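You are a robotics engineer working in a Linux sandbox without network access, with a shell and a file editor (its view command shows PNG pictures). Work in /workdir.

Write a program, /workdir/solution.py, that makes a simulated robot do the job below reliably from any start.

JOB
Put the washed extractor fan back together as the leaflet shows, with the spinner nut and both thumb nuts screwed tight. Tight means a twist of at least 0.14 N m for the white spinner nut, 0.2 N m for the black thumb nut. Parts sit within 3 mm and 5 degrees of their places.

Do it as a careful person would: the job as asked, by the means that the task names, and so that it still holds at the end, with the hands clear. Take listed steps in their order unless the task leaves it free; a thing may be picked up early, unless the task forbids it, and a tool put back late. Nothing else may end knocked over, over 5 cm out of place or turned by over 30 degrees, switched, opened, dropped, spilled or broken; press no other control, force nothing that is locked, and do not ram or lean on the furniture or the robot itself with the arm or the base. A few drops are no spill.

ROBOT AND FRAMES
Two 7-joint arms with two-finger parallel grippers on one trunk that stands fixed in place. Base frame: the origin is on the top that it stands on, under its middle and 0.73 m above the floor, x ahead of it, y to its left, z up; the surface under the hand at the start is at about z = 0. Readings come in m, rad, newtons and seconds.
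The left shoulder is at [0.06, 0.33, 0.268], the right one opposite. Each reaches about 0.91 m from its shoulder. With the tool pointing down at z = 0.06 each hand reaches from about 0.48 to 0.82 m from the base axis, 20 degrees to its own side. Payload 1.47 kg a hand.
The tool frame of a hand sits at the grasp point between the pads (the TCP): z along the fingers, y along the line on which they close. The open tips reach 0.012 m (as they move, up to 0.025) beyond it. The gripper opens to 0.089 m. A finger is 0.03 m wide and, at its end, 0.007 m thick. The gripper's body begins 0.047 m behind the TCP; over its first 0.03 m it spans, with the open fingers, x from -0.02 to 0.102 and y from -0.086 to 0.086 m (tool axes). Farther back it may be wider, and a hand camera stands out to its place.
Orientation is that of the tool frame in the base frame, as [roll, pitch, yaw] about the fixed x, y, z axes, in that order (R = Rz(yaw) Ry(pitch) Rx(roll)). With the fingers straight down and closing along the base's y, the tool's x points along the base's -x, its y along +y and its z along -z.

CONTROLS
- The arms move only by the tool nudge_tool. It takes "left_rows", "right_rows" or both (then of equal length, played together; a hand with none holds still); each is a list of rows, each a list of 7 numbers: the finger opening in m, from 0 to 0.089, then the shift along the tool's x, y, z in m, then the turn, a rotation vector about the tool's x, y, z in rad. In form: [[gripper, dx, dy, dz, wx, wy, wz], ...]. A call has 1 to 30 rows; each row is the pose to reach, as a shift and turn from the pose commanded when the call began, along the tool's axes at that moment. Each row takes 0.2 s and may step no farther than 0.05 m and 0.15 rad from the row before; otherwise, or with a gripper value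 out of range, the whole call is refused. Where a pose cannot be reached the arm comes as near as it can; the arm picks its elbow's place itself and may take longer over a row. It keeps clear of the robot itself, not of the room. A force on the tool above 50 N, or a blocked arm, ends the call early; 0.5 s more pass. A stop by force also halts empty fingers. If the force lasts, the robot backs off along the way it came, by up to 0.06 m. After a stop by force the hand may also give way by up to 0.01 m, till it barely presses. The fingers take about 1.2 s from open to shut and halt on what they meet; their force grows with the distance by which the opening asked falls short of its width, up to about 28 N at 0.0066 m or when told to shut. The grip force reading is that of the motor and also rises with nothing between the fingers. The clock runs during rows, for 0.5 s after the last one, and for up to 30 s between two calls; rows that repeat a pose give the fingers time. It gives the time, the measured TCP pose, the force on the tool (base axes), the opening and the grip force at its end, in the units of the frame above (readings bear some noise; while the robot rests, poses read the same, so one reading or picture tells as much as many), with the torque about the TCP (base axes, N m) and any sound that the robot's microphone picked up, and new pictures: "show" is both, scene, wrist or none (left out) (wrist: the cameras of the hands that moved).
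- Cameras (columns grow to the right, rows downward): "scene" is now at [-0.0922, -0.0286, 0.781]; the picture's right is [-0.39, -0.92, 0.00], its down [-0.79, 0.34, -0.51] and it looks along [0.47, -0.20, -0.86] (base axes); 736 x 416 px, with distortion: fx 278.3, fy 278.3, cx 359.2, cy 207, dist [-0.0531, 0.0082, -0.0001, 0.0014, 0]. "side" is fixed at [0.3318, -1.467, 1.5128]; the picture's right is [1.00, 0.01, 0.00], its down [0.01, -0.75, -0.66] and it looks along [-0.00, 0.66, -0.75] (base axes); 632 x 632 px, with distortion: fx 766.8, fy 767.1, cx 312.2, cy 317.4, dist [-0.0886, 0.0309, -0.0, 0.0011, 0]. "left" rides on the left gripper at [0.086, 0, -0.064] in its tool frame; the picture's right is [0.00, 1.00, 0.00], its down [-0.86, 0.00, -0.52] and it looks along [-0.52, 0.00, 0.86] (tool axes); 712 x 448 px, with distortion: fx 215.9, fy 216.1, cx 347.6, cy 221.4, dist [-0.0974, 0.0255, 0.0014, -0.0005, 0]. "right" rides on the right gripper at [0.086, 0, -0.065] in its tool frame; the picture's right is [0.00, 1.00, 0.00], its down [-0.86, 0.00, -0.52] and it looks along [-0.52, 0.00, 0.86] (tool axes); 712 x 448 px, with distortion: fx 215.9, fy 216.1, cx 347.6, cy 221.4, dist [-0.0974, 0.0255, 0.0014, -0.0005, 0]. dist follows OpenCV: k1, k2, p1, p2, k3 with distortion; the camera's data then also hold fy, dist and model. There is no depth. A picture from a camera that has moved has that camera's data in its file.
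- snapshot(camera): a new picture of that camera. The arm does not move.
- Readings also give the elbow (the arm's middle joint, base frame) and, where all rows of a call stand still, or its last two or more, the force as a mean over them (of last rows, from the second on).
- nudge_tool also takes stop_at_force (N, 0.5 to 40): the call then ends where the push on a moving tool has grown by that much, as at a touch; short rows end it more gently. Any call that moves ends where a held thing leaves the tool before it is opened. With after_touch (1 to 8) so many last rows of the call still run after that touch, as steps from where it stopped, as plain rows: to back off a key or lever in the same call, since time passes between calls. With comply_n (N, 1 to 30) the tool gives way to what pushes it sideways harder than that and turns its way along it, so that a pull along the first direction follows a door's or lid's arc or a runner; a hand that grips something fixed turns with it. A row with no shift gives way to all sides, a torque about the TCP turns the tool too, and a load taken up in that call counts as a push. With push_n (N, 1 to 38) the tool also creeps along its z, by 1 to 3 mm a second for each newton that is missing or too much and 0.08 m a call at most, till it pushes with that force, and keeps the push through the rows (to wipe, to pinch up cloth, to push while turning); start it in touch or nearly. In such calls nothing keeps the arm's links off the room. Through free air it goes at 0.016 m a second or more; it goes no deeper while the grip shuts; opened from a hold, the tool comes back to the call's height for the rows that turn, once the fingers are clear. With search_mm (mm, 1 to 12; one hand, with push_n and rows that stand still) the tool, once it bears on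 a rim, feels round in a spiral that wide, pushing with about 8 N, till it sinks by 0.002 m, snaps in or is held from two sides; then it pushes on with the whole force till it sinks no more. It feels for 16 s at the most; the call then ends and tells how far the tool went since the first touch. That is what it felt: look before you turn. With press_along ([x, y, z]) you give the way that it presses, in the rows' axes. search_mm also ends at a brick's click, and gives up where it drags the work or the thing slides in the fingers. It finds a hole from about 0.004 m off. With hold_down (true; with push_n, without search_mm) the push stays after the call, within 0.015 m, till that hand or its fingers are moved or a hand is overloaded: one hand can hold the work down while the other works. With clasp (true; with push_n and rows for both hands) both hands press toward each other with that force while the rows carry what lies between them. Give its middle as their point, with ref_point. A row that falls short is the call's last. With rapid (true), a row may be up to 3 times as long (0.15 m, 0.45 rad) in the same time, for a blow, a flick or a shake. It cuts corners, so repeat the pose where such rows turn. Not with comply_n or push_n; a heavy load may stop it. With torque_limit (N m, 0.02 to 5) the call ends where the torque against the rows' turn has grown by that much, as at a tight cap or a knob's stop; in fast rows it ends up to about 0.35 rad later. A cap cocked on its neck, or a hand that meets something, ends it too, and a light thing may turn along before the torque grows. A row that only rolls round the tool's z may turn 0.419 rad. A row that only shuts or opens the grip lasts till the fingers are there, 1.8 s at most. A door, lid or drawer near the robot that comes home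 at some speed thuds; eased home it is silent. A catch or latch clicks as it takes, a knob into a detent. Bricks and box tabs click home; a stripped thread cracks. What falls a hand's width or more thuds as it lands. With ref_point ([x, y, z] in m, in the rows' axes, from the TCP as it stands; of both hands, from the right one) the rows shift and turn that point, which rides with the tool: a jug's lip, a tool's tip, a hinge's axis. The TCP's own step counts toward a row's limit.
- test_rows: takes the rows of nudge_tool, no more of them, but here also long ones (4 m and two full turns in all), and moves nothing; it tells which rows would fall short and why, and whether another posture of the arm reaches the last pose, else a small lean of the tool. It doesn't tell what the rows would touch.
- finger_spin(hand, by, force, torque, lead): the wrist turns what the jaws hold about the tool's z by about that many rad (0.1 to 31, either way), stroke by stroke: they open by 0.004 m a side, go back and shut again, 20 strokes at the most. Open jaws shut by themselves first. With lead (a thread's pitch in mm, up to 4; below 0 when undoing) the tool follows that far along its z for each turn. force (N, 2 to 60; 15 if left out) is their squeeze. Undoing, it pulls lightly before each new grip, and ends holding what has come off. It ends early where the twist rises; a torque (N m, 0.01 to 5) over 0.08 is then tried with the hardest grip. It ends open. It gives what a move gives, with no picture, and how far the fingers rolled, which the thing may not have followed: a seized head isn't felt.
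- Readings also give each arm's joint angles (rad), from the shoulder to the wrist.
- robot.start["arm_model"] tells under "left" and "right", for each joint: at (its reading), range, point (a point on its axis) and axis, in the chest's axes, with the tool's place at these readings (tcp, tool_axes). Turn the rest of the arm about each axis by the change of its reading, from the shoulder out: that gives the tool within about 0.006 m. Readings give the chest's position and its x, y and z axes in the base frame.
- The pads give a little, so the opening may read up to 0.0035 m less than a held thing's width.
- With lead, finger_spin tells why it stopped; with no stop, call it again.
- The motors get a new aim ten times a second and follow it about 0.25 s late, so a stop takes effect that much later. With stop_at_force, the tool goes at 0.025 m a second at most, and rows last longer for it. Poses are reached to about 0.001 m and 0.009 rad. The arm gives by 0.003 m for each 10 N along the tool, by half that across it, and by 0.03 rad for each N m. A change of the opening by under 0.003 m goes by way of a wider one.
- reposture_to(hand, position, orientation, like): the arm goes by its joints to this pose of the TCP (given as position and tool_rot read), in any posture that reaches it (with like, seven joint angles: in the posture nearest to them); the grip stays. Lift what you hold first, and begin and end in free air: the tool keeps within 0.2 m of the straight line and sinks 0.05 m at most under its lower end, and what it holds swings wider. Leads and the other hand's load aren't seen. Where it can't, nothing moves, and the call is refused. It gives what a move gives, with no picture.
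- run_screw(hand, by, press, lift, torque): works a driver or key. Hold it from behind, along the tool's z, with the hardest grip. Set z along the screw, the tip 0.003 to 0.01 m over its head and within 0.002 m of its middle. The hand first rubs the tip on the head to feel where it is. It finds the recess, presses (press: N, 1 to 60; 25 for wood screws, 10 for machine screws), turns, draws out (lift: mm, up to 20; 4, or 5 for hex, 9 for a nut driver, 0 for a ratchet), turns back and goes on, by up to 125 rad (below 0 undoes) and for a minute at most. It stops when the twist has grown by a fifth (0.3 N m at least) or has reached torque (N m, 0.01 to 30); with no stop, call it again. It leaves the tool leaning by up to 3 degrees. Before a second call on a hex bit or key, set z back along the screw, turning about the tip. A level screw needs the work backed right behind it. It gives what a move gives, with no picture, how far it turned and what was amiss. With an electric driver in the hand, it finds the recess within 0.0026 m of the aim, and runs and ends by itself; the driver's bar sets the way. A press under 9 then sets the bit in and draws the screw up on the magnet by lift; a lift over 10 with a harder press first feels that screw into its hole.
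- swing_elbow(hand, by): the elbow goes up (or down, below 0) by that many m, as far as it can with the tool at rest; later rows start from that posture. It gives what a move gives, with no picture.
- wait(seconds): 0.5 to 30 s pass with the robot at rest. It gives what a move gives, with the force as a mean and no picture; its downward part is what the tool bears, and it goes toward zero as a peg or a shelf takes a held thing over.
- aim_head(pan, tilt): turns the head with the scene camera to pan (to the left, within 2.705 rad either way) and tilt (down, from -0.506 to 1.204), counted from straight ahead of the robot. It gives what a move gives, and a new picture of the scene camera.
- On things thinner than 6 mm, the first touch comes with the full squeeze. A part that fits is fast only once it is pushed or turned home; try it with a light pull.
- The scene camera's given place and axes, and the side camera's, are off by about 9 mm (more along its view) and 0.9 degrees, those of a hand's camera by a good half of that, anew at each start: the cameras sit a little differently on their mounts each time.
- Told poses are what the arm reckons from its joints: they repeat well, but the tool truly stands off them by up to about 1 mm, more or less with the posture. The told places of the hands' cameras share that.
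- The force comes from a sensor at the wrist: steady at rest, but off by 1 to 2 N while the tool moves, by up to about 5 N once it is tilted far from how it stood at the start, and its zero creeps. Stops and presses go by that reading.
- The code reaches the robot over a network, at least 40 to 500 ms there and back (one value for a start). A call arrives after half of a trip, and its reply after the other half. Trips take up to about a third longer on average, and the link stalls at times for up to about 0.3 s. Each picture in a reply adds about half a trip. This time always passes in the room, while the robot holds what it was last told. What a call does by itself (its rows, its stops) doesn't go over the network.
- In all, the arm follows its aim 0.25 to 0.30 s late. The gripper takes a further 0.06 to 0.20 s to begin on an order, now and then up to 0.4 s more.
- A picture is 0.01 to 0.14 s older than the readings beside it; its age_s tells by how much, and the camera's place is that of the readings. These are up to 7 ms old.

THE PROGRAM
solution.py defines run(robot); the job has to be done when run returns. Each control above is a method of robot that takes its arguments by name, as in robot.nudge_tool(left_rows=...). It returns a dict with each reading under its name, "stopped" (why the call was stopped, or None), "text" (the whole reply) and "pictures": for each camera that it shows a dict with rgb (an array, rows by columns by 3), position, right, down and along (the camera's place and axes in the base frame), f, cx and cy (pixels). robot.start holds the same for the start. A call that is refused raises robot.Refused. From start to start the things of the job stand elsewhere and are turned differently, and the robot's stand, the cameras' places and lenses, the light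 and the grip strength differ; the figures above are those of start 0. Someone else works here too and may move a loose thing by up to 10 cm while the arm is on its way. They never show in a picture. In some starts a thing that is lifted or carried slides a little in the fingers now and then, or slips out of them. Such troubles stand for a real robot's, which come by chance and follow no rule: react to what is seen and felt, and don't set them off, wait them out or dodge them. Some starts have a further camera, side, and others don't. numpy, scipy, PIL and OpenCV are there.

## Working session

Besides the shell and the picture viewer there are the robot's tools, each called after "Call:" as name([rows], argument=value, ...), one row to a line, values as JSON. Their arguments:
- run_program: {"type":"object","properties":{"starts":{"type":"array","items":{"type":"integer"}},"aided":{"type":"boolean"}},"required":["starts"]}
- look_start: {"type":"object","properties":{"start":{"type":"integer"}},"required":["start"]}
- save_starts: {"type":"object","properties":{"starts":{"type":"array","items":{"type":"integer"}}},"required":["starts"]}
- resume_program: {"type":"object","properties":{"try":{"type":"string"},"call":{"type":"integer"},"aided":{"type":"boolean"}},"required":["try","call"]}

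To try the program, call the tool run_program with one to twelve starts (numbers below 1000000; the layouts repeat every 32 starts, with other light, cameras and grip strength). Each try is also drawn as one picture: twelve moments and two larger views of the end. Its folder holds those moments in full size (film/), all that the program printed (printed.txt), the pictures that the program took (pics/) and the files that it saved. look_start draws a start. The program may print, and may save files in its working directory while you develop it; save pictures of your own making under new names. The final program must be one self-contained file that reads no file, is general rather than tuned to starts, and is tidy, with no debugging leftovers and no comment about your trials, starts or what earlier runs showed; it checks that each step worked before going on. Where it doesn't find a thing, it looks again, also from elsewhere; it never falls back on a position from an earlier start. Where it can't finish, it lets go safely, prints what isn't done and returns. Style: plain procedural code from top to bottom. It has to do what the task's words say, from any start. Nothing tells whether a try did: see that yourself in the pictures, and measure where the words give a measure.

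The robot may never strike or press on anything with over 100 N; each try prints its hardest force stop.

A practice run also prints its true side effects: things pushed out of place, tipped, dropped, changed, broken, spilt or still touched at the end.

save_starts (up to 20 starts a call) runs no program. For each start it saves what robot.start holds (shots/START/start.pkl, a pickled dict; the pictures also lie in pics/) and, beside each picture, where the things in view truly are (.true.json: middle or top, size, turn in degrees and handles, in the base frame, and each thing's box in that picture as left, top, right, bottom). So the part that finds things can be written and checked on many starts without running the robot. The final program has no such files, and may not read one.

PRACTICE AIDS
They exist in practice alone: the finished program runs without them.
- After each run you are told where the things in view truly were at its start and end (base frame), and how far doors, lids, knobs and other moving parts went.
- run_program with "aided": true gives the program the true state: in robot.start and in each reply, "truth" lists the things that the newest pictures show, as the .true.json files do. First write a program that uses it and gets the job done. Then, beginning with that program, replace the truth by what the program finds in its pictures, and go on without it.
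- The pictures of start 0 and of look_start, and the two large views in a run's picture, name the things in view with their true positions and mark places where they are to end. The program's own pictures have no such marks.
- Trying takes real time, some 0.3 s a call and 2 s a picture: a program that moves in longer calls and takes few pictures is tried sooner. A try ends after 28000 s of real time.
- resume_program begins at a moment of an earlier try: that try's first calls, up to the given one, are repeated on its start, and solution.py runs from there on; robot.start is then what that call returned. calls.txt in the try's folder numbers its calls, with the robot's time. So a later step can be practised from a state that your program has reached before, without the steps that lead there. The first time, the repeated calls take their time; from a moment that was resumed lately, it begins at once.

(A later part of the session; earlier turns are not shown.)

```bash
cd /workdir; ls; wc -l src/*; cat /tmp/t_trap4.py
```

```text
pics
runs
shots
solution.py
src
src_028
src_033
src_035
src_038
src_old
src_old2
src_pre038
start0
tools
v
  262 src/10_shapes.py
  213 src/20_vision.py
  174 src/30_motion.py
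  171 src/40_find.py
  291 src/50_grasp.py
  294 src/60_fit.py
   71 src/debug.py
   42 src/dev1.py
   15 src/dev2.py
   29 src/devlib.py
   37 src/main_collect.py
   51 src/main_full.py
   23 src/main_picks.py
   29 src/main_probe.py
 1702 total
exec(open('/workdir/tools/off.py').read())
import re
def tr(*a): return ''
def gap_of(h): return 0
def dbg(*a): global last; last=a
part=PARTS['oil trap']
for f in sorted(glob.glob('runs/03[58]*/log.txt')):
    run=f.split('/')[1]; V=load_run(run); fan=None
    for l in open(f):
        l=l.replace('np.float64','')
        m=re.search(r'track \[([^\]]*)\] (\S+)',l)
        if m and float(m[2])>.4: n=np.array(m[1].split(),float); fan=upright(*n[:3]/1000,np.radians(n[3]))
        m=re.match(r'\[\d+ c\d+ v(\d+)\]\s+in hand (\[.*?\]) (\S+) nominal \[([^\]]*)\] truth (.*) gap',l)
        if m and V[int(m[1])]['tag']=='oil trap':
            v=V[int(m[1])]; MOUNT['right']=v['mount']; n=np.array(m[4].split(),float); P=upright(*n[:3]/1000,np.radians(n[3]))
            h=in_hand(v,part,np.linalg.inv(v['tool'])@P); print(run,'old',' '.join(m[2].split()),m[3],'new',' '.join(str(last[1]).split()),last[2],mm(v['tool']@h),m[5],end=' ')
        m=re.search(r'v(\d+)\]\s+check (.*) truth (.*)',l)
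        if m and V[int(m[1])]['tag']=='oil trap':
            v=V[int(m[1])]; heights_over_seat(v,part,fan@upright(POCKET_X,0,POCKET_FLOOR,np.pi/2)); print('check',last[1],max(s for h,s in last[2]),flush=True)
## Context 4: slat_in_hand (cream step) ok. Flat slat plan: right grips across width 45 mm off centre, hand-over at 45 deg leans to left hand, left installs it
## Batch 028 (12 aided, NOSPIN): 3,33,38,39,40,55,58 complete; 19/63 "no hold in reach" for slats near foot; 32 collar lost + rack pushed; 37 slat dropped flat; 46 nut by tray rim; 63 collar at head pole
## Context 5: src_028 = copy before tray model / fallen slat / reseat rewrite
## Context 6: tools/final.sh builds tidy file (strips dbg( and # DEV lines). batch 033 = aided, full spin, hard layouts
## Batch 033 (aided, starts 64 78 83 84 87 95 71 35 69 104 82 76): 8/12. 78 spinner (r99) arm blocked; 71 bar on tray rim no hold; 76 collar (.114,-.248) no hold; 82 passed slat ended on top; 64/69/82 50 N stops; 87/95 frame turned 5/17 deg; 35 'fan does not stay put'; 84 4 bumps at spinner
batch 035 launched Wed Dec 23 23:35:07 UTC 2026
batch 035 (aided, src_035): ok 78 71 82 102 122 101 72; fail 76,113 (collar near foot: no hold), 115 (slat not seated, bar high), 61 (spinner moved near foot, blocked), 116 (spinner moved beside pocket)
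batch 038 (aided; column keep-out, along-axis approach, slat check both sides) launched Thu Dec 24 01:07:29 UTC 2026
batch 038 (aided, src_038): ok 113 61 116 78 134 154 159 135; fail 76 (trap not found), 115 (crash: empty survey), 151/129 (set down on cloth, not found)
```

```bash
cd /workdir; cat src/10_shapes.py src/20_vision.py
```

```text
"""Puts the extractor fan back together in the order of its leaflet.

Poses are 4 x 4 matrices in the base frame; lengths are in metres. The origin
of a part lies under its middle. A hand's heading is the direction of its tool
x axis, the side on which its camera rides.
"""
from types import SimpleNamespace

import cv2
import numpy as np
from scipy.optimize import least_squares
from scipy.spatial.transform import Rotation

# ---------------------------------------------------------------- dimensions

HANDS = ("right", "left")
ARM_FOOT = {"left": np.array([0.06, 0.33]), "right": np.array([0.06, -0.33])}
SIDE = {"left": 1.0, "right": -1.0}
SHOULDER_HEIGHT = 0.268
FLANGE_RADIUS = 0.063    # of the plate under each arm
FLANGE_TOP = 0.015
TIP = 0.0245             # from the TCP to the tips of nearly shut fingers
WIDE_OPEN = 0.089
TRAVEL_HEIGHT = 0.175
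HOVER = 0.038            # how far off the hand has its close look at a part
NUT_HEADING = 0.8        # leaves the wrist room for a nut's first turn
STROKE = 2.86            # how far the wrist turns a nut at one grip

TRAY_HALF = (0.1394, 0.1794)
TRAY_FLOOR = 0.004
TRAY_TOP = 0.014
RIM_TOP = 0.084
RIM_OUTER = 0.108
RIM_INNER = 0.086
STUD_Y = 0.098
STUD_TOP = 0.114
SHAFT_TOP = 0.077
POCKET_X = -0.1328
POCKET_TOP = 0.0565
POCKET_FLOOR = 0.044
POCKET_BOTTOM = 0.040
MOTOR_TOP = 0.028
COLLAR_TOP = 0.040
HUB_TOP = 0.066
PLATE_TOP = 0.005
RAIL_TOP = 0.014
SLOT_PITCH = 0.022
SLAT_TOP = 0.019
TAB_TOP = 0.009
BAR_TOP = 0.005


class Trouble(Exception):
    """A step did not work out, but may be tried again."""


class Stuck(Exception):
    """The job cannot go on."""


# --------------------------------------------------------------------- poses

def shift(x=0.0, y=0.0, z=0.0):
    pose = np.eye(4)
    pose[:3, 3] = x, y, z
    return pose


def turn(x=0.0, y=0.0, z=0.0):
    pose = np.eye(4)
    pose[:3, :3] = Rotation.from_rotvec([x, y, z]).as_matrix()
    return pose


def upright(x, y, z, yaw=0.0):
    return shift(x, y, z) @ turn(z=yaw)


DOWN = turn(x=np.pi)


def pointing_down(x, y, z, heading):
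    return upright(x, y, z, heading) @ DOWN


def yaw_of(pose):
    return np.arctan2(pose[1, 0], pose[0, 0])


def wrap(angle):
    return (angle + np.pi) % (2 * np.pi) - np.pi


def direction(angle):
    return np.array([np.cos(angle), np.sin(angle)])


def apply(pose, points):
    return np.asarray(points, float) @ pose[:3, :3].T + pose[:3, 3]


def as_step(pose):
    return np.r_[pose[:3, 3], Rotation.from_matrix(pose[:3, :3]).as_rotvec()]


def from_step(step):
    return shift(*step[:3]) @ turn(*step[3:])


def grid(xs, ys, zs):
    return np.stack(np.meshgrid(xs, ys, zs), -1).reshape(-1, 3)


def apart(a, b):
    return np.linalg.norm(a[:2, 3] - b[:2, 3])


# ------------------------------------------------------------------ outlines
# An outline has a row for each point on a level edge of a part: its place (3),
# the direction out of the part (2), the tint that falls off that way (3; zero
# for any change), and the range of the camera's lean toward that direction
# from which the edge shows (2).

BRIGHT = (0.33, 0.33, 0.33)
BLACK = (-0.6, -0.6, 0.6)
BLUE = (-0.7, 0.2, 0.5)
ORANGE = (0.6, 0.2, -0.7)
CREAM = (1.0, 1.0, -2.0)
BROWN = (1.0, -1.0, 0.0)
ANY = (0.0, 0.0, 0.0)
ALWAYS, FROM_BEHIND, FROM_OUTSIDE = (-9.0, 9.0), (-9.0, 0.06), (0.06, 9.0)


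def edge(start, end, z, count, tint=BRIGHT, leans=ALWAYS):
    """A straight edge with the part on its left."""
    start, end = np.array(start, float), np.array(end, float)
    share = ((np.arange(count) + 0.5) / count)[:, None]
    along = (end - start) / np.linalg.norm(end - start)
    return np.c_[start + share * (end - start), np.tile([z, along[1], -along[0], *tint, *leans], (count, 1))]


def placed(outline, x=0.0, y=0.0, z=0.0, yaw=0.0):
    pose = upright(x, y, z, yaw)
    return np.c_[apply(pose, outline[:, :3]), outline[:, 3:5] @ pose[:2, :2].T, outline[:, 5:]]


def repeated(outline, times):
    """An outline with its copies, evenly turned about the part's middle."""
    return np.vstack([placed(outline, yaw=2 * np.pi * k / times) for k in range(times)])


def hollow(outline):
    return outline * np.r_[1, 1, 1, -1, -1, np.ones(5)]


def oblong(half_x, half_y, z, count_x, count_y, tint=BRIGHT, leans=ALWAYS):
    a, b = half_x - 0.002, half_y - 0.002
    return repeated(np.vstack([edge((a, half_y), (-a, half_y), z, count_x, tint, leans),
                               edge((half_x, -b), (half_x, b), z, count_y, tint, leans)]), 2)


def circle(radius, z, count, tint=BRIGHT, leans=ALWAYS):
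    return repeated(np.array([[radius, 0, z, 1, 0, *tint, *leans]]), count)


def flat_slat(z, leans):
    """A slat that lies on its side, with its tabs toward -y."""
    corners = 0.001 * np.array([(-74, -0.5), (-88, -0.5), (-88, -9.5), (-74, -9.5), (74, -9.5), (88, -9.5), (88, -0.5),
                                (74, -0.5), (74, 9.5), (-74, 9.5), (-74, -0.5)])
    return np.vstack([edge(a, b, z, 16 if abs(a - b).max() > 0.1 else 2, leans=leans) for a, b in zip(corners, corners[1:])])


def black_ring(radius, hole, height):
    return np.vstack([circle(radius, height, 24, BLACK, FROM_BEHIND), circle(radius, 0.0, 24, BLACK, FROM_OUTSIDE),
                      hollow(circle(hole, height, 12))])


RIM = np.vstack([oblong(RIM_OUTER, RIM_OUTER, RIM_TOP, 24, 24), hollow(oblong(RIM_INNER, RIM_INNER, RIM_TOP, 24, 24))])
POCKET = placed(np.vstack([oblong(0.018, 0.0442, POCKET_TOP, 4, 12), hollow(oblong(0.0153, 0.0414, POCKET_TOP, 4, 12))]),
                x=POCKET_X)
TRAY_RIM = np.vstack([oblong(*TRAY_HALF, TRAY_TOP, 20, 26, BROWN, FROM_BEHIND), oblong(*TRAY_HALF, 0, 20, 26, BROWN, FROM_OUTSIDE)])
COLLAR = black_ring(0.012, 0.0046, 0.012)
THUMB_NUT = black_ring(0.013, 0.0031, 0.015)
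SPINNER = np.vstack([circle(0.016, 0.0135, 32, leans=(-0.5, 9.0)), circle(0.0147, 0.0163, 32, leans=(-9.0, -0.5)),
                     circle(0.016, 0.0, 32, ANY, (0.3, 9.0))])
BLADE = 0.001 * np.array([(17, -12), (25, -23), (35, -32), (45, -33), (56, -30), (68, -16), (73, 2), (73, 17),
                          (63, 22), (53, 19), (32, 6), (21, 3)])
BLADES = repeated(np.vstack([edge(a, b, 0.018, 1, BLUE) for a, b in zip(BLADE, BLADE[1:])]), 5)
HUB = np.vstack([circle(0.020, 0.026, 24, ANY), hollow(circle(0.00475, 0.026, 24))])
TRAP = np.vstack([oblong(0.040, 0.014, 0.030, 16, 8, ORANGE, FROM_BEHIND),
                  oblong(0.040, 0.014, 0.030, 16, 8, ANY, FROM_OUTSIDE),
                  hollow(oblong(0.0375, 0.0115, 0.030, 6, 4, ANY))])
PANEL = np.vstack([
    repeated(np.vstack([edge((0.110, -0.11), (0.110, 0.11), PLATE_TOP, 20),
                        edge((0.088, 0.114), (-0.088, 0.114), RAIL_TOP, 16),
                        placed(hollow(circle(0.0039, RAIL_TOP, 8)), y=STUD_Y)]), 2),
    hollow(circle(0.0785, PLATE_TOP, 40))])
BAR = np.vstack([oblong(0.090, 0.017, BAR_TOP, 24, 6)]
                + [placed(hollow(circle(0.0039, BAR_TOP, 8)), x) for x in (-0.08, 0, 0.08)])
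SLAT = repeated(np.vstack([edge((0.072, 0.0019), (-0.072, 0.0019), SLAT_TOP, 24),
                           edge((0.088, -0.001), (0.088, 0.001), TAB_TOP, 3),
                           edge((0.074, -0.001), (0.074, 0.001), SLAT_TOP, 5, leans=(0.08, 9.0))]), 2)
SLAT_SIDES = np.vstack([edge((0.060, 0.002), (0.025, 0.002), SLAT_TOP, 12, CREAM),
                        edge((0.025, -0.002), (0.060, -0.002), SLAT_TOP, 12, CREAM),
                        edge((-0.04, 0.002), (-0.06, 0.002), SLAT_TOP, 4), edge((-0.06, -0.002), (-0.04, -0.002), SLAT_TOP, 4)])
FLAT_SLAT = np.vstack([flat_slat(0.004, FROM_BEHIND), flat_slat(0.0, FROM_OUTSIDE)])

FLAT = (0.01, 0.01, 0, 0, 0, 0.1)       # leeway of a fit, along and about a part's axes
RAISED = (0.01, 0.01, 0.01, 0, 0, 0.1)
FREE = (0.01, 0.01, 0.01, 0.1, 0.1, 0.1)
ROUND = (0.01, 0.01, 0.01, 0, 0, 0)


# --------------------------------------------------------------------- parts

def make_part(name, outline, tips, width, opening, entry, **more):
    """What there is to know about a kind of part.

    The fingers close along its y axis, from opening to width, with their tips
    at tips or up to slack higher, clear of its ledge. Each of its holds is a
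    slide along x and a lean about y, the first being the usual one; turns is
    how many evenly spaced holds are alike. It is first sought by its rough
    outline at the given yaws, lying at the height floor. It is looked at aside
    of its seat and meets the fan at the height entry over it; a nut takes its
    thread at the height thread.
    """
    usual = dict(hand="right", rough=outline, yaws=(0.0,), floor=0.002, leeway=ROUND, turns=24, holds=[(0.0, 0.0)],
                 slack=0.004, release=opening, weight=0.3, play=(0.003, 0.003, 0, 0, 0, 0), end=(0, 0, 0), aside=0.0,
                 ledge=0.0, thread=0.0)
    return SimpleNamespace(name=name, outline=outline, tips=tips, width=width, opening=opening, entry=entry,
                           size=abs(outline[:, :3]).max(0), **{**usual, **more})


LEANS = np.arange(0.0, 0.62, 0.075)
SMALL_HOLDS = [(slide, lean) for lean in LEANS for slide in (0.0, -0.004, 0.004, -0.008, 0.0075)]
SLAT_HOLDS = [(0.0, -lean) for lean in LEANS] + [(0.0, lean) for lean in LEANS[1:-1]] + [(-0.03, -LEANS[-1])]
PARTS = {part.name: part for part in (
    make_part("collar", COLLAR, (0, 0, 0.003), 0.0236, 0.036, 0.049, holds=SMALL_HOLDS),
    make_part("propeller", HUB, (0, 0, 0.016), 0.040, 0.050, 0.037, holds=[(0.0, lean) for lean in LEANS], ledge=0.014,
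              rough=BLADES, yaws=np.arange(0, 1.25, 0.06)),
    make_part("spinner nut", SPINNER, (0, 0, 0.004), 0.0318, 0.044, 0.011, holds=SMALL_HOLDS, slack=0.006,
              thread=0.0075, spin_at=0.004, torque=0.2),
    make_part("oil trap", TRAP, (0.018, 0.01275, 0.016), 0.0025, 0.010, 0.0125, turns=2, slack=0.007, leeway=RAISED,
              holds=[(0.0, 0.2), (0.0, 0.35), (0.0, 0.0)],   # leaning gives the elbow room at the pocket
              rough=oblong(0.040, 0.014, 0.030, 14, 6, ORANGE), yaws=np.arange(0, np.pi, 0.08),
              play=(0.003, 0.003, 0.001, 0, 0.02, 0.005), end=(0.04, 0, 0), aside=-0.02),
    make_part("panel", PANEL, (0, 0.097, 0.006), 0.034, 0.046, 0.030, hand="left", turns=2, weight=1.9, leeway=FREE,
              holds=[(0.0, 0.0), (0.0, 0.2), (0.02, 0.3)], ledge=PLATE_TOP,
              rough=PANEL[::2], yaws=np.arange(0, np.pi, 0.03), floor=TRAY_FLOOR,
              play=(0.003, 0.003, 0.003, 0.01, 0.02, 0.005), end=(0, STUD_Y, 0), aside=0.06),
    make_part("slat", SLAT, (0, 0, 0.003), 0.004, 0.0115, 0.009, turns=2, holds=SLAT_HOLDS, slack=0.007, release=0.0075,
              leeway=RAISED, rough=SLAT[::2], yaws=np.arange(0, np.pi, np.pi / 120), floor=TRAY_FLOOR, end=(0.084, 0, 0)),
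    make_part("clamp bar", BAR, (-0.047, 0, 0.0065), 0.014, 0.024, 0.016, hand="left", turns=2, weight=1.2, leeway=FREE,
              holds=[(0.0, 0.0), (0.0, 0.2), (0.0, 0.35), (0.094, 0.0), (0.094, 0.2)], ledge=BAR_TOP,
              rough=BAR[::2], yaws=np.arange(0, np.pi, 0.03), floor=0.012,
              play=(0.003, 0.003, 0.003, 0, 0.02, 0.005), end=(0.08, 0, 0), aside=0.045),
    make_part("thumb nut", THUMB_NUT, (0, 0, 0.007), 0.0256, 0.038, 0.011, holds=SMALL_HOLDS,
              thread=0.0058, spin_at=0.009, torque=0.27))}
FALLEN_SLAT = make_part("slat", FLAT_SLAT, (0, 0, -0.006), 0.019, 0.028, 0.0, turns=2, slack=0.009, leeway=RAISED,
                        holds=[(slide, lean) for slide in (-0.06, -0.045, 0.045, 0.06) for lean in (0.0, -0.2, -0.4, 0.2)],
                        yaws=np.arange(0, 2 * np.pi, np.pi / 90))
PASSED_SLAT = SimpleNamespace(**{**vars(PARTS["slat"]), "hand": "left"})


# ------------------------------------------------------------------- cameras

def make_view(picture, hand, tool, gap):
    told = np.eye(4)
    told[:3, :3] = np.array([picture["right"], picture["down"], picture["along"]]).T
    told[:3, :3] = Rotation.from_matrix(told[:3, :3]).as_matrix()
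    told[:3, 3] = picture["position"]
    image = cv2.GaussianBlur(picture["rgb"].astype(np.float32), (0, 0), 0.6)
    lens = (picture["f"], picture.get("fy", picture["f"]), picture["cx"], picture["cy"],
            *picture.get("dist", np.zeros(5)))
    return {"image": image, "told": told, "lens": lens, "hand": hand, "tool": tool, "gap": gap}


MOUNT = {}   # from the told pose of a hand's camera to its true one, once that is known


def camera_of(view):
    return view["told"] @ MOUNT.get(view["hand"], np.eye(4))


def project(view, points):
    camera = camera_of(view)
    local = (points - camera[:3, 3]) @ camera[:3, :3]
    depth = np.maximum(local[..., 2], 1e-3)
    x, y = np.clip(local[..., 0] / depth, -9, 9), np.clip(local[..., 1] / depth, -9, 9)
    fx, fy, cx, cy, k1, k2, p1, p2, k3 = view["lens"]
    r = x * x + y * y
    gain = 1 + r * (k1 + r * (k2 + r * k3))
    return np.stack([fx * (x * gain + 2 * p1 * x * y + p2 * (r + 2 * x * x)) + cx,
                     fy * (y * gain + p1 * (r + 2 * y * y) + 2 * p2 * x * y) + cy], -1)


def in_sight(view, points, margin=0.003):
    """Which points lie in the picture and are not hidden by the hand."""
    pixels = project(view, points)
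    rows, columns = view["image"].shape[:2]
    seen = ((pixels > 3) & (pixels < [columns - 4, rows - 4])).all(-1)
    back = np.linalg.inv(view["tool"])
    eye = apply(back, camera_of(view)[:3, 3])
    local = apply(back, points)
    tip = TIP if view["gap"] < 0.05 else 0.018
    for x in (0.016, 0.0, -0.016):
        share = (eye[0] - x) / np.maximum(eye[0] - local[..., 0], 1e-6)
        y = abs(eye[1] + share * (local[..., 1] - eye[1])) - view["gap"] / 2
        z = eye[2] + share * (local[..., 2] - eye[2])
        thick = np.interp(z, [-0.03, -0.012, 0.008, 0.012], [0.06, 0.013, 0.013, 0.007])
        finger = (z < tip + margin) & (y > -margin) & (y < thick + margin)
        seen &= ~((share < 1) & (finger | (z < -0.03) & (y > 0) | (z < -0.06)))
    return seen


def hidden_by(part, pose, eye, points):
    """Which points a part hides from an eye."""
    back = np.linalg.inv(pose)
    eye, points = apply(back, eye), apply(back, points)
    hidden = np.zeros(len(points), bool)
    for z in np.linspace(0, part.size[2], 4):
        share = (eye[2] - z) / (eye[2] - points[:, 2:])
        hidden |= (abs(eye + share * (points - eye))[:, :2] < part.size[:2] + 0.002).all(1) & (share[:, 0] < 1.01)
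    return hidden


def sample(image, pixels):
    pixels = pixels.astype(np.float32)
    return cv2.remap(image, pixels[..., 0], pixels[..., 1], cv2.INTER_CUBIC,
                     borderMode=cv2.BORDER_REPLICATE)


def plan_view(view, middle, half, z, step):
    """The picture laid onto a level plane: its colours, what is in sight, and the places."""
    counts = np.round(np.broadcast_to(half, 2) / step)
    xs, ys = (middle[i] + step * np.arange(-counts[i], counts[i] + 1) for i in (0, 1))
    places = np.stack([*np.meshgrid(xs, ys, indexing="ij"), np.full((len(xs), len(ys)), z)], -1)
    return sample(view["image"], project(view, places)), in_sight(view, places), places


# ---------------------------------------------------------- fitting outlines

def find_edges(view, outline, pose, reach):
    """The strongest edge within reach (pixels) across each point of the outline."""
    eye = apply(np.linalg.inv(pose), camera_of(view)[:3, 3]) - outline[:, :3]
    lean = (eye[:, :2] * outline[:, 3:5]).sum(1) / np.maximum(eye[:, 2], 1e-3)
    points = apply(pose, outline[:, :3])
    seen = in_sight(view, points) & (lean > outline[:, 8]) & (lean <= outline[:, 9])
    pixels = project(view, points)
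    across = outline[:, 3:5] @ pose[:3, :2].T
    along = project(view, points + 1e-4 * np.cross(across, pose[:3, 2])) - pixels
    normals = np.c_[-along[:, 1], along[:, 0]]
    normals /= np.linalg.norm(normals, axis=1, keepdims=True) + 1e-12
    normals *= np.sign((normals * (project(view, points + 1e-4 * across) - pixels)).sum(1))[:, None]
    offsets = np.arange(-reach - 1, reach + 1.01, 0.5)
    profile = sample(view["image"], pixels[:, None] + offsets[:, None] * normals[:, None])
    drop = profile[:, :-2] - profile[:, 2:]
    strength = np.where(outline[:, 5:8].any(1)[:, None], (drop * outline[:, None, 5:8]).sum(2),
                        np.sqrt((drop ** 2).mean(2)))
    best = (strength * (1 - 0.3 * (offsets[1:-1] / reach) ** 2))[:, 1:-1].argmax(1) + 1
    before, peak, after = (strength[np.arange(len(best)), best + k] for k in (-1, 0, 1))
    between = 0.25 * (before - after) / np.minimum(before - 2 * peak + after, -1e-6)
    found = seen & (peak > 2.0 + 0.02 * profile.mean((1, 2))) & (abs(between) < 0.6)
    return {"pixels": (pixels + normals * (offsets[best + 1] + between)[:, None])[found],
            "normals": normals[found], "rows": outline[found], "seen": seen.sum()}


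def edge_errors(view, pose, edges, glare):
    """How far the edges lie outside the outline; glare widens bright things a little."""
    expected = project(view, apply(pose, edges["rows"][:, :3]))
    return ((edges["pixels"] - expected) * edges["normals"]).sum(1) - glare * edges["rows"][:, 5:8].sum(1)


def refine(views, outline, pose, leeway=FLAT, reaches=(5, 3, 1.5, 1.5), pivot=np.eye(4), least=0):
    """Fits an outline to the edges; leeway is the doubt along and about the pivot's axes.

    Gives the pose and the share of the outline in sight, counted as so many
    points at least, that agrees with it in the worst of the views.
    """
    leeway, unpivot = np.array(leeway, float), np.linalg.inv(pivot)
    amounts = np.zeros(7)

    def moved(values):
        return pose @ pivot @ from_step(values[:6] * leeway) @ unpivot

    def errors(values):
        return [edge_errors(view, moved(values), found, 0.4 * np.tanh(0.2 * values[6]))
                for view, found in zip(views, edges)]

    for reach in reaches:
        edges = [find_edges(view, outline, moved(amounts), reach) for view in views]
        amounts = least_squares(lambda values: np.concatenate(errors(values) + [0.2 * values]), amounts,
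                                loss="cauchy", f_scale=reach / 4, max_nfev=12).x
    shares = [(abs(error) < 0.7).sum() / max(found["seen"], 0.25 * len(outline), least)
              for error, found in zip(errors(amounts), edges)]
    return moved(amounts), min(shares)


def match(view, outline, middle, half, z, yaws, step):
    """How well an outline at height z matches the picture at each place of a grid, and at what yaw."""
    pad = int(np.linalg.norm(outline[:, :2], axis=1).max() / step) + 2
    eye = camera_of(view)[:3, 3]
    layers = []
    for level, *tint in np.unique(outline[outline[:, 5:8].any(1)][:, [2, 5, 6, 7]], axis=0):
        colours, seen, places = plan_view(view, middle, np.add(half, pad * step), z + level, step)
        colours = cv2.GaussianBlur(colours, (0, 0), 0.7)
        slope = np.stack(np.gradient(-colours @ np.float32(tint)), -1) * seen[..., None]
        slope /= np.linalg.norm(slope, axis=2, keepdims=True) + 1.0 + 0.025 * abs(colours.mean(2, keepdims=True))
        lean = np.float32((eye[:2] - places[..., :2]) / (eye[2] - z - level))
        slope *= (np.linalg.norm(lean, axis=2) < 1.5)[..., None]
        layers.append((outline[(outline[:, [2, 5, 6, 7]] == [level, *tint]).all(1)],
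                       cv2.split(cv2.GaussianBlur(slope, (0, 0), 0.6)), cv2.split(lean)))
    places = places[pad:-pad, pad:-pad, :2]
    best, best_yaw = np.full(places.shape[:2], -1.0), np.zeros(places.shape[:2])
    for yaw in yaws:
        spin = turn(z=yaw)[:2, :2].T
        score, count = np.zeros(best.shape, np.float32), 0.01
        for rows, slope, lean in layers:
            for (i, j), (a, b), (low, high) in zip(np.round(rows[:, :2] @ spin / step).astype(int) + pad,
                                                   np.float32(rows[:, 3:5] @ spin), rows[:, 8:]):
                window = np.s_[i:i + best.shape[0], j:j + best.shape[1]]
                shows = 1
                if (low, high) != ALWAYS:
                    toward = a * lean[0][window] + b * lean[1][window]
                    shows = (toward > low) & (toward <= high)
                score += shows * (a * slope[0][window] + b * slope[1][window])
                count = count + shows
        score /= count
        best_yaw[score > best] = yaw
        best = np.maximum(best, score)
    return best, best_yaw, places


def search(views, outline, middle, half, z, yaws, step=0.002, count=1):
    """The best places for an outline: each with its score, its pose and the views that show it best."""
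    scores, turns, places = zip(*(match(view, outline, middle, half, z, yaws, step) for view in views))
    scores = np.array(scores)
    ranked = np.sort(scores, axis=0)[-2:]
    total = 0.65 * ranked[-1] + 0.35 * ranked[0]
    finds = []
    for _ in range(count):
        i, j = np.unravel_index(total.argmax(), total.shape)
        order = [k for k in np.argsort(-scores[:, i, j])[:2] if scores[k, i, j] >= min(0.7 * ranked[-1, i, j], ranked[-1, i, j])]
        finds.append((total[i, j], upright(*places[0][i, j], z, turns[order[0]][i, j]), [views[k] for k in order]))
        total[np.linalg.norm(places[0] - places[0][i, j], axis=2) < 0.015] = -1
    return finds


def solve_mount(views, rim):
    """Finds how a camera sits on its mount from views of the frame's rim."""
    hand = views[0]["hand"]
    used, edges = [], []
    for view in views:
        guesses = [search([view], RIM[::2], rim[:2, 3], 0.04, z, yaw_of(rim) + np.arange(-0.06, 0.07, 0.03))[0]
                   for z in (-0.016, -0.008, 0.0, 0.008, 0.016)]
        pose, share = refine([view], RIM, max(guesses, key=lambda guess: guess[0])[1], FREE)
        if share > 0.5:
            used.append(view)
            edges.append(find_edges(view, RIM, pose, 1.5))
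    if len(used) < len(views) - 1:
        return None

    def errors(values):
        MOUNT[hand] = from_step(values[:6] * 0.01)
        pose = rim @ upright(*values[6:8] * 0.01, 0, values[8] * 0.01)
        return np.concatenate([edge_errors(view, pose, found, 0.1 * values[9])
                               for view, found in zip(used, edges)] + [0.3 * values[:6]])

    values = np.zeros(10)
    for scale in (3.0, 0.3):
        values = least_squares(errors, values, loss="soft_l1", f_scale=scale).x
    if np.median(abs(errors(values))) > 0.6:
        del MOUNT[hand]
        return None
    return rim @ upright(*values[6:8] * 0.01, 0, values[8] * 0.01)
```

```bash
cd /workdir; cat src/30_motion.py src/40_find.py
```

```text
# -------------------------------------------------------------------- motion

ARM = {hand: {} for hand in HANDS}   # the commanded pose and opening of each hand
LAST = {}                            # the newest readings
OUT_OF_REACH = "out of reach"


def tool_of(hand):
    pose = shift(*LAST[hand + "_position"])
    pose[:3, :3] = Rotation.from_euler("xyz", LAST[hand + "_tool_rot"]).as_matrix()
    return pose


def gap_of(hand):
    return LAST[hand + "_finger_gap"]


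def rows_for(hand, poses, gap):
    back = np.linalg.inv(ARM[hand]["aim"])
    return [[float(gap), *map(float, as_step(back @ pose))] for pose in poses]


def play(robot, hand, poses, gap=None, **options):
    """Takes the tool through closely spaced poses; tells why it stopped, or None."""
    arm = ARM[hand]
    if gap is not None:
        arm["gap"] = float(np.clip(gap, 0, WIDE_OPEN))
    for first in range(0, len(poses), 20):
        part = poses[first:first + 20]
        LAST.update(robot.nudge_tool(**{hand + "_rows": rows_for(hand, part, arm["gap"])}, **options))
        arm["aim"] = part[-1]
        miss = as_step(np.linalg.inv(arm["aim"]) @ tool_of(hand))
        short = np.linalg.norm(miss[:3]) > 0.004 or np.linalg.norm(miss[3:]) > 0.04
        if LAST["stopped"] or "push_n" in options:
            arm["aim"] = tool_of(hand)
            return LAST["stopped"]
        if short:
            arm["aim"] = tool_of(hand)
            return OUT_OF_REACH
        if not options:
            arm["aim"] = arm["aim"] @ from_step(0.25 * miss)
    return None


def line(start, end, step=0.03, spin=0.12):
    whole = as_step(np.linalg.inv(start) @ end)
    count = int(max(np.linalg.norm(whole[:3]) / step, np.linalg.norm(whole[3:]) / spin)) + 1
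    return [start @ from_step(whole * (k + 1) / count) for k in range(count)]


def bearing(hand, place):
    offset = place[:2] - ARM_FOOT[hand]
    return np.arctan2(offset[1], offset[0]), np.linalg.norm(offset)


def twist_of(hand, pose):
    """The heading counted from the arm's own direction; the wrist stops near +-pi."""
    return wrap(yaw_of(pose) - bearing(hand, pose[:3, 3])[0])


def swing(hand, start, end):
    """Poses from start to end that keep off the arm's foot and the wrist's stop."""
    wrist = SIDE[hand] * LAST[hand + "_joint angles"][6]
    twists = [wrist + wrap(twist_of(hand, start) - wrist), twist_of(hand, end)]
    angles, radii = np.array([bearing(hand, pose[:3, 3]) for pose in (start, end)]).T
    leans = np.array([as_step(np.linalg.inv(pointing_down(*pose[:3, 3], yaw_of(pose))) @ pose)
                      for pose in (start, end)])
    dense = []
    for share in np.linspace(0, 1, 201):
        mix = np.array([1 - share, share])
        chord = mix @ [start[:3, 3], end[:3, 3]]
        radius = max(bearing(hand, chord)[1], min(0.28, mix @ radii))
        place = ARM_FOOT[hand] + radius * direction(mix @ angles)
        dense.append(pointing_down(*place, chord[2], mix @ (angles + twists)) @ from_step(mix @ leans))
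    steps = [as_step(np.linalg.inv(a) @ b) for a, b in zip(dense, dense[1:])]
    cost = np.cumsum([0] + [max(np.linalg.norm(s[:3]) / 0.04, np.linalg.norm(s[3:]) / 0.13) for s in steps])
    marks = np.linspace(0, cost[-1], int(cost[-1]) + 2)[1:-1]
    return [dense[np.searchsorted(cost, mark)] for mark in marks] + [end]


def lifted(pose, height):
    return shift(z=max(height - pose[2, 3], 0.0)) @ pose


def way_up(hand, pose, height, step=0.03):
    """Poses from a pose straight up to a height; close to the arm's column they bow away from it."""
    climb = height - pose[2, 3]
    if climb < 0.003:
        return []
    angle, radius = bearing(hand, pose[:3, 3])
    out = 1.2 * max(0.125 - radius, 0) * direction(angle)
    return [shift(*out * min(z / 0.04, 1), z) @ pose for z in np.linspace(0, climb, int(climb / step) + 2)[1:]]


def route(hand, start, end, height=TRAVEL_HEIGHT):
    """Up to the given height, across, and down again."""
    up, down = ([pose] + way_up(hand, pose, height) for pose in (start, end))
    return up[1:] + swing(hand, up[-1], down[-1]) + down[-2::-1]


def reposture(robot, hand, pose):
    """Brings the arm into its plain posture, with the elbow up: over a pose, or else a little farther out."""
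    rise(robot, hand, 0.25)
    sign, angle = -SIDE[hand], bearing(hand, pose[:3, 3])[0]
    for goal in (lifted(pose, 0.25), pointing_down(*(ARM_FOOT[hand] + 0.38 * direction(angle)), 0.28, angle)):
        like = [sign * angle, -0.2, 0.0, 2.2, 0.0, 1.0, -sign * twist_of(hand, goal)]
        try:
            LAST.update(robot.reposture_to(
                hand=hand, position=[float(v) for v in goal[:3, 3]], like=[float(v) for v in like],
                orientation=[float(v) for v in Rotation.from_matrix(goal[:3, :3]).as_euler("xyz")]))
        except robot.Refused:
            continue
        ARM[hand]["aim"] = tool_of(hand)
        dbg("  repostured", LAST[hand + "_joint angles"])
        return


def go(robot, hand, pose, gap=None, height=TRAVEL_HEIGHT):
    stop = play(robot, hand, route(hand, ARM[hand]["aim"], pose, height), gap)
    if stop == OUT_OF_REACH:
        dbg("  go: out of reach", status(hand), LAST[hand + "_joint angles"], went()[:200])
        reposture(robot, hand, pose)
        stop = play(robot, hand, route(hand, ARM[hand]["aim"], pose, height), gap)
    if stop:
        raise Trouble(f"the {hand} hand was stopped on its way ({stop})")


def within_reach(robot, hand, hover, tool):
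    """Whether the hand, as it is opened now, can go by its usual route to one pose and on to another."""
    poses = route(hand, ARM[hand]["aim"], hover)
    poses = poses[::-1][::len(poses) // 25 + 1][::-1] + line(hover, tool, 0.02)
    try:
        reply = robot.test_rows(**{hand + "_rows": rows_for(hand, poses, ARM[hand]["gap"])})
    except robot.Refused:
        return False
    return f"{hand} hand would fall short" not in reply


def grip(robot, hand, gap):
    play(robot, hand, [ARM[hand]["aim"]], gap)


def feel_to(robot, hand, pose, force=4.0):
    """Moves straight and slowly; tells whether a touch stopped the hand."""
    return play(robot, hand, line(ARM[hand]["aim"], pose, 0.005), stop_at_force=force) is not None


def rise(robot, hand, height=TRAVEL_HEIGHT):
    return play(robot, hand, way_up(hand, ARM[hand]["aim"], height, 0.02))


def roll(robot, hand, angle, **options):
    """Rolls the tool by up to a stroke about its own axis; tells why it stopped, or None."""
    angles = np.linspace(0, angle, int(abs(angle) / 0.41) + 2)[1:]
    return play(robot, hand, [ARM[hand]["aim"] @ turn(z=one) for one in angles], **options)


def look(robot, hand):
    picture = robot.snapshot(camera=hand)["pictures"][hand]
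    return make_view(picture, hand, tool_of(hand), gap_of(hand))


def camera_over(place, height, heading):
    """The tool pose, at that height, that has the camera straight above a place."""
    return pointing_down(*(place[:2] - 0.086 * direction(heading)), height, heading)


def park(robot, hand):
    angle = 1.35 * SIDE[hand]
    rest = pointing_down(*(ARM_FOOT[hand] + 0.36 * direction(angle)), 0.28, angle)
    if apart(ARM[hand]["aim"], rest) > 0.02:
        go(robot, hand, rest, height=0.2)


# ------------------------------------------------------------ finding things

FAN = SimpleNamespace(pose=None, outline=RIM, top=RIM_TOP, pocket_top=POCKET_TOP)   # the frame and what is on it
TRAY = SimpleNamespace(pose=shift(x=9.0))   # the tray with the rack of slats, far off till it is seen
SURVEYS = {}                             # the newest round of views of each hand
TAKEN = []                               # places from which a part was taken since then
HINTS = {name: [] for name in PARTS}     # places where a part was last seen, but did not get from there to its seat


def survey(robot, hand, radius=0.33, offset=0.0):
    """Takes a round of pictures of the table."""
    views = []
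    for angle in np.arange(-2.0, 1.6, 0.5) if hand == "right" else np.arange(1.0, -1.3, -0.55):
        place = ARM_FOOT[hand] + radius * direction(angle + offset)
        go(robot, hand, pointing_down(*place, 0.27, angle + offset + SIDE[hand] * np.pi / 2), WIDE_OPEN)
        views.append(look(robot, hand))
    SURVEYS[hand] = views
    TAKEN.clear()


def spot_frame(views, known):
    """The frame's pose, turned as it is known to be or with its pocket where the pictures show it."""
    _, pose, views = search(views, RIM[::3], (0.35, 0.0), (0.25, 0.5), 0.0, np.arange(-0.8, 0.8, 0.06), 0.004)[0]
    pose, _ = refine(views[:1], RIM, pose, RAISED, (8, 5, 3, 1.5))
    quarters = [pose @ turn(z=k * np.pi / 2) for k in range(4)]
    if known is None:
        pose = max(quarters, key=lambda one: max(refine([view], POCKET, one, FLAT, (4, 2))[1] for view in views))
    else:
        pose = max(quarters, key=lambda one: one[:2, 0] @ known[:2, 0])
    return upright(*pose[:2, 3], 0, yaw_of(pose))


def track_tray(views):
    """Finds the tray in the views: where it was, or anywhere on the right side of the table."""
    pose, share = refine(views[:1], TRAY_RIM, TRAY.pose, FLAT, (6, 3, 2, 1.5))
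    if share < 0.6:
        _, pose, views = search(views, TRAY_RIM[::2], (0.3, -0.35), (0.2, 0.35), 0.0, np.arange(-0.6, 0.6, 0.05), 0.005)[0]
        pose, share = refine(views[:1], TRAY_RIM, pose, FLAT, (6, 3, 2, 1.5))
    dbg("  tray", mm(pose), round(share, 2))
    if share >= 0.6:
        TRAY.pose = pose


def floor_under(place):
    return TRAY_FLOOR * (abs(apply(np.linalg.inv(TRAY.pose), [*place[:2], 0])[:2]) < TRAY_HALF).all()


def calibrate(robot, hand):
    """Looks over the table, finds the frame and, by it, the true place of the hand's camera."""
    for radius, offset in ((0.33, 0.0), (0.30, -0.2), (0.36, -0.1)):
        survey(robot, hand, radius, offset)
        rim = spot_frame(SURVEYS[hand], FAN.pose)
        views = []
        for x, y, height, heading in ((0, -0.07, 0.19, -1.57), (0.06, -0.05, 0.15, -0.3), (0.08, 0, 0.22, 0),
                                      (0.06, 0.05, 0.15, 0.3), (0, 0.07, 0.19, 1.57)):
            go(robot, hand, camera_over(rim[:2, 3] + [x, y], height, heading), WIDE_OPEN, 0.15)
            views.append(look(robot, hand))
        rim = solve_mount(views, rim)
        if rim is not None:
            FAN.pose = rim
            dbg("frame", hand, mm(rim), mm6(MOUNT[hand]))
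            if hand == "right":
                track_tray(SURVEYS[hand])
            return
    raise Stuck(f"the {hand} hand's camera does not find the frame")


def lies_loose(pose):
    """Whether a place is clear of the frame, and of the arms' feet with the plugs behind them."""
    on_frame = abs(apply(np.linalg.inv(FAN.pose), pose[:3, 3])[:2]).max() < RIM_OUTER + 0.005
    offsets = [pose[:2, 3] - foot for foot in ARM_FOOT.values()]
    return not on_frame and min(np.hypot(max(x, 0), y) for x, y in offsets) > 0.068


def likely_places(part):
    """Where the survey shows something like the part, best first."""
    middle = (0.28, 0.36 * SIDE[part.hand])
    finds = []
    for score, pose, views in search(SURVEYS[part.hand], part.rough, middle, (0.38, 0.5), part.floor,
                                     part.yaws, 0.003, 12):
        gone = [(abs((np.linalg.inv(pose) @ place)[:2, 3]) < np.maximum(part.size[:2], 0.012)).all() for place in TAKEN]
        if lies_loose(pose) and not any(gone):
            pose, share = refine(views, part.outline, pose, RAISED, (3, 1.5, 1.5))
            finds.append((score + 0.5 * share, pose))
    finds.sort(key=lambda find: -find[0])
    dbg("likely", part.name, [(round(s, 2), mm(p)[:2].tolist()) for s, p in finds[:4]])
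    return [pose for merit, pose in finds[:4] if merit > 0.6]


def overlook(robot, hand, place):
    """A view of a place and its surroundings from above."""
    angle, radius = bearing(hand, place)
    angle = SIDE[hand] * np.clip(SIDE[hand] * angle, -1.45, 2.3)   # keeps off the head's pole
    heading = angle + SIDE[hand] * np.pi / 2
    camera = ARM_FOOT[hand] + max(radius, 0.24) * direction(angle) + 0.045 * direction(heading)
    pose = camera_over(camera, TRAVEL_HEIGHT, heading)
    if abs(LAST[hand + "_joint angles"][2]) > 0.9:
        reposture(robot, hand, pose)
    go(robot, hand, pose, WIDE_OPEN)
    view = look(robot, hand)
    if hand == "right":
        track_tray([view])
    return view


def shows_bright(view, pose):
    """Whether the top of a standing slat is clearly brighter than the picture as a whole, as a tray's rim is not."""
    top = project(view, apply(pose, grid(np.linspace(-0.06, 0.06, 13), [0], [SLAT_TOP])))
    return np.median(sample(view["image"], top[None])[..., 1]) > 1.2 * np.median(view["image"][..., 1])


def shows_orange(view, pose):
    """Whether the rim of an oil trap is, where no glare whitens it, more orange than a tray's."""
    rim = project(view, apply(pose, oblong(0.0388, 0.0128, 0.030, 16, 6)[:, :3]))
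    colours = sample(view["image"], rim[None])[0]
    return np.percentile(colours @ ORANGE / np.maximum(colours.mean(1), 1), 90) > 0.52


def spot(view, part, hint):
    """The pose of such a part near the hint, or None."""
    finds = []
    for score, pose, _ in search([view], part.rough, hint[:2, 3], 0.12, part.floor, part.yaws, count=8):
        if score < 0.3 or not lies_loose(pose):
            continue
        black = part.name in ("collar", "thumb nut")
        level = refine([view], part.outline, pose)
        pose, share = level if black else refine([view], part.outline, pose, RAISED)
        least = 0.55
        if black:
            least = max(least, refine([view], THUMB_NUT if part.name == "collar" else COLLAR, pose)[1])
        elif part.name == "oil trap" and not shows_orange(view, pose):
            continue
        elif part.name == "slat":
            least = 0.62 if part is FALLEN_SLAT or shows_bright(view, pose) else 1.0
            least -= 0.22 * (part is FALLEN_SLAT and score > 0.7)   # it may lie aslant on the rack
            score -= 0.4 * any(abs((np.linalg.inv(place) @ pose)[1, 3]) < 0.008 for place in HINTS["slat"])
        dbg("  spot", part.name, round(score, 2), mm(pose), round(share, 2), round(least, 2), "fallen" * (part is FALLEN_SLAT))
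        if share > least and abs(pose[2, 3] - part.floor) < (0.012 if part.name == "slat" else 0.025):
            lying = part.turns > 2 and pose[2, 3] < 0.01   # one view tells little of a small thing's height
            finds.append((score + share - apart(pose, hint), level[0] if lying else pose))
    return max(finds, key=lambda find: find[0])[1] if finds else None


def look_over(robot, part, places):
    """Looks at places till one shows such a part; gives the part, its pose and the view, or None."""
    for place in places:
        try:
            view = overlook(robot, part.hand, place[:3, 3])
        except Trouble as trouble:
            print(f"{trouble}; looking elsewhere")
            continue
        pose = spot(view, part, place)
        if pose is not None:
            return part, pose, view
    return None


def locate(robot, part):
    """Finds a loose part: where it was last seen, where the survey showed it, or by a new survey."""
    for fresh in (None, (0.30, -0.25), (0.38, -0.1)):
        if fresh:
            survey(robot, part.hand, *fresh)
        for kind in [part, FALLEN_SLAT] if part.name == "slat" else [part]:
            find = look_over(robot, kind, HINTS[part.name][:-3:-1])
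            if not find and (fresh or kind is part):
                find = look_over(robot, kind, likely_places(kind))
            if find:
                return find
    raise Stuck(f"the {part.name} is not to be found")
```

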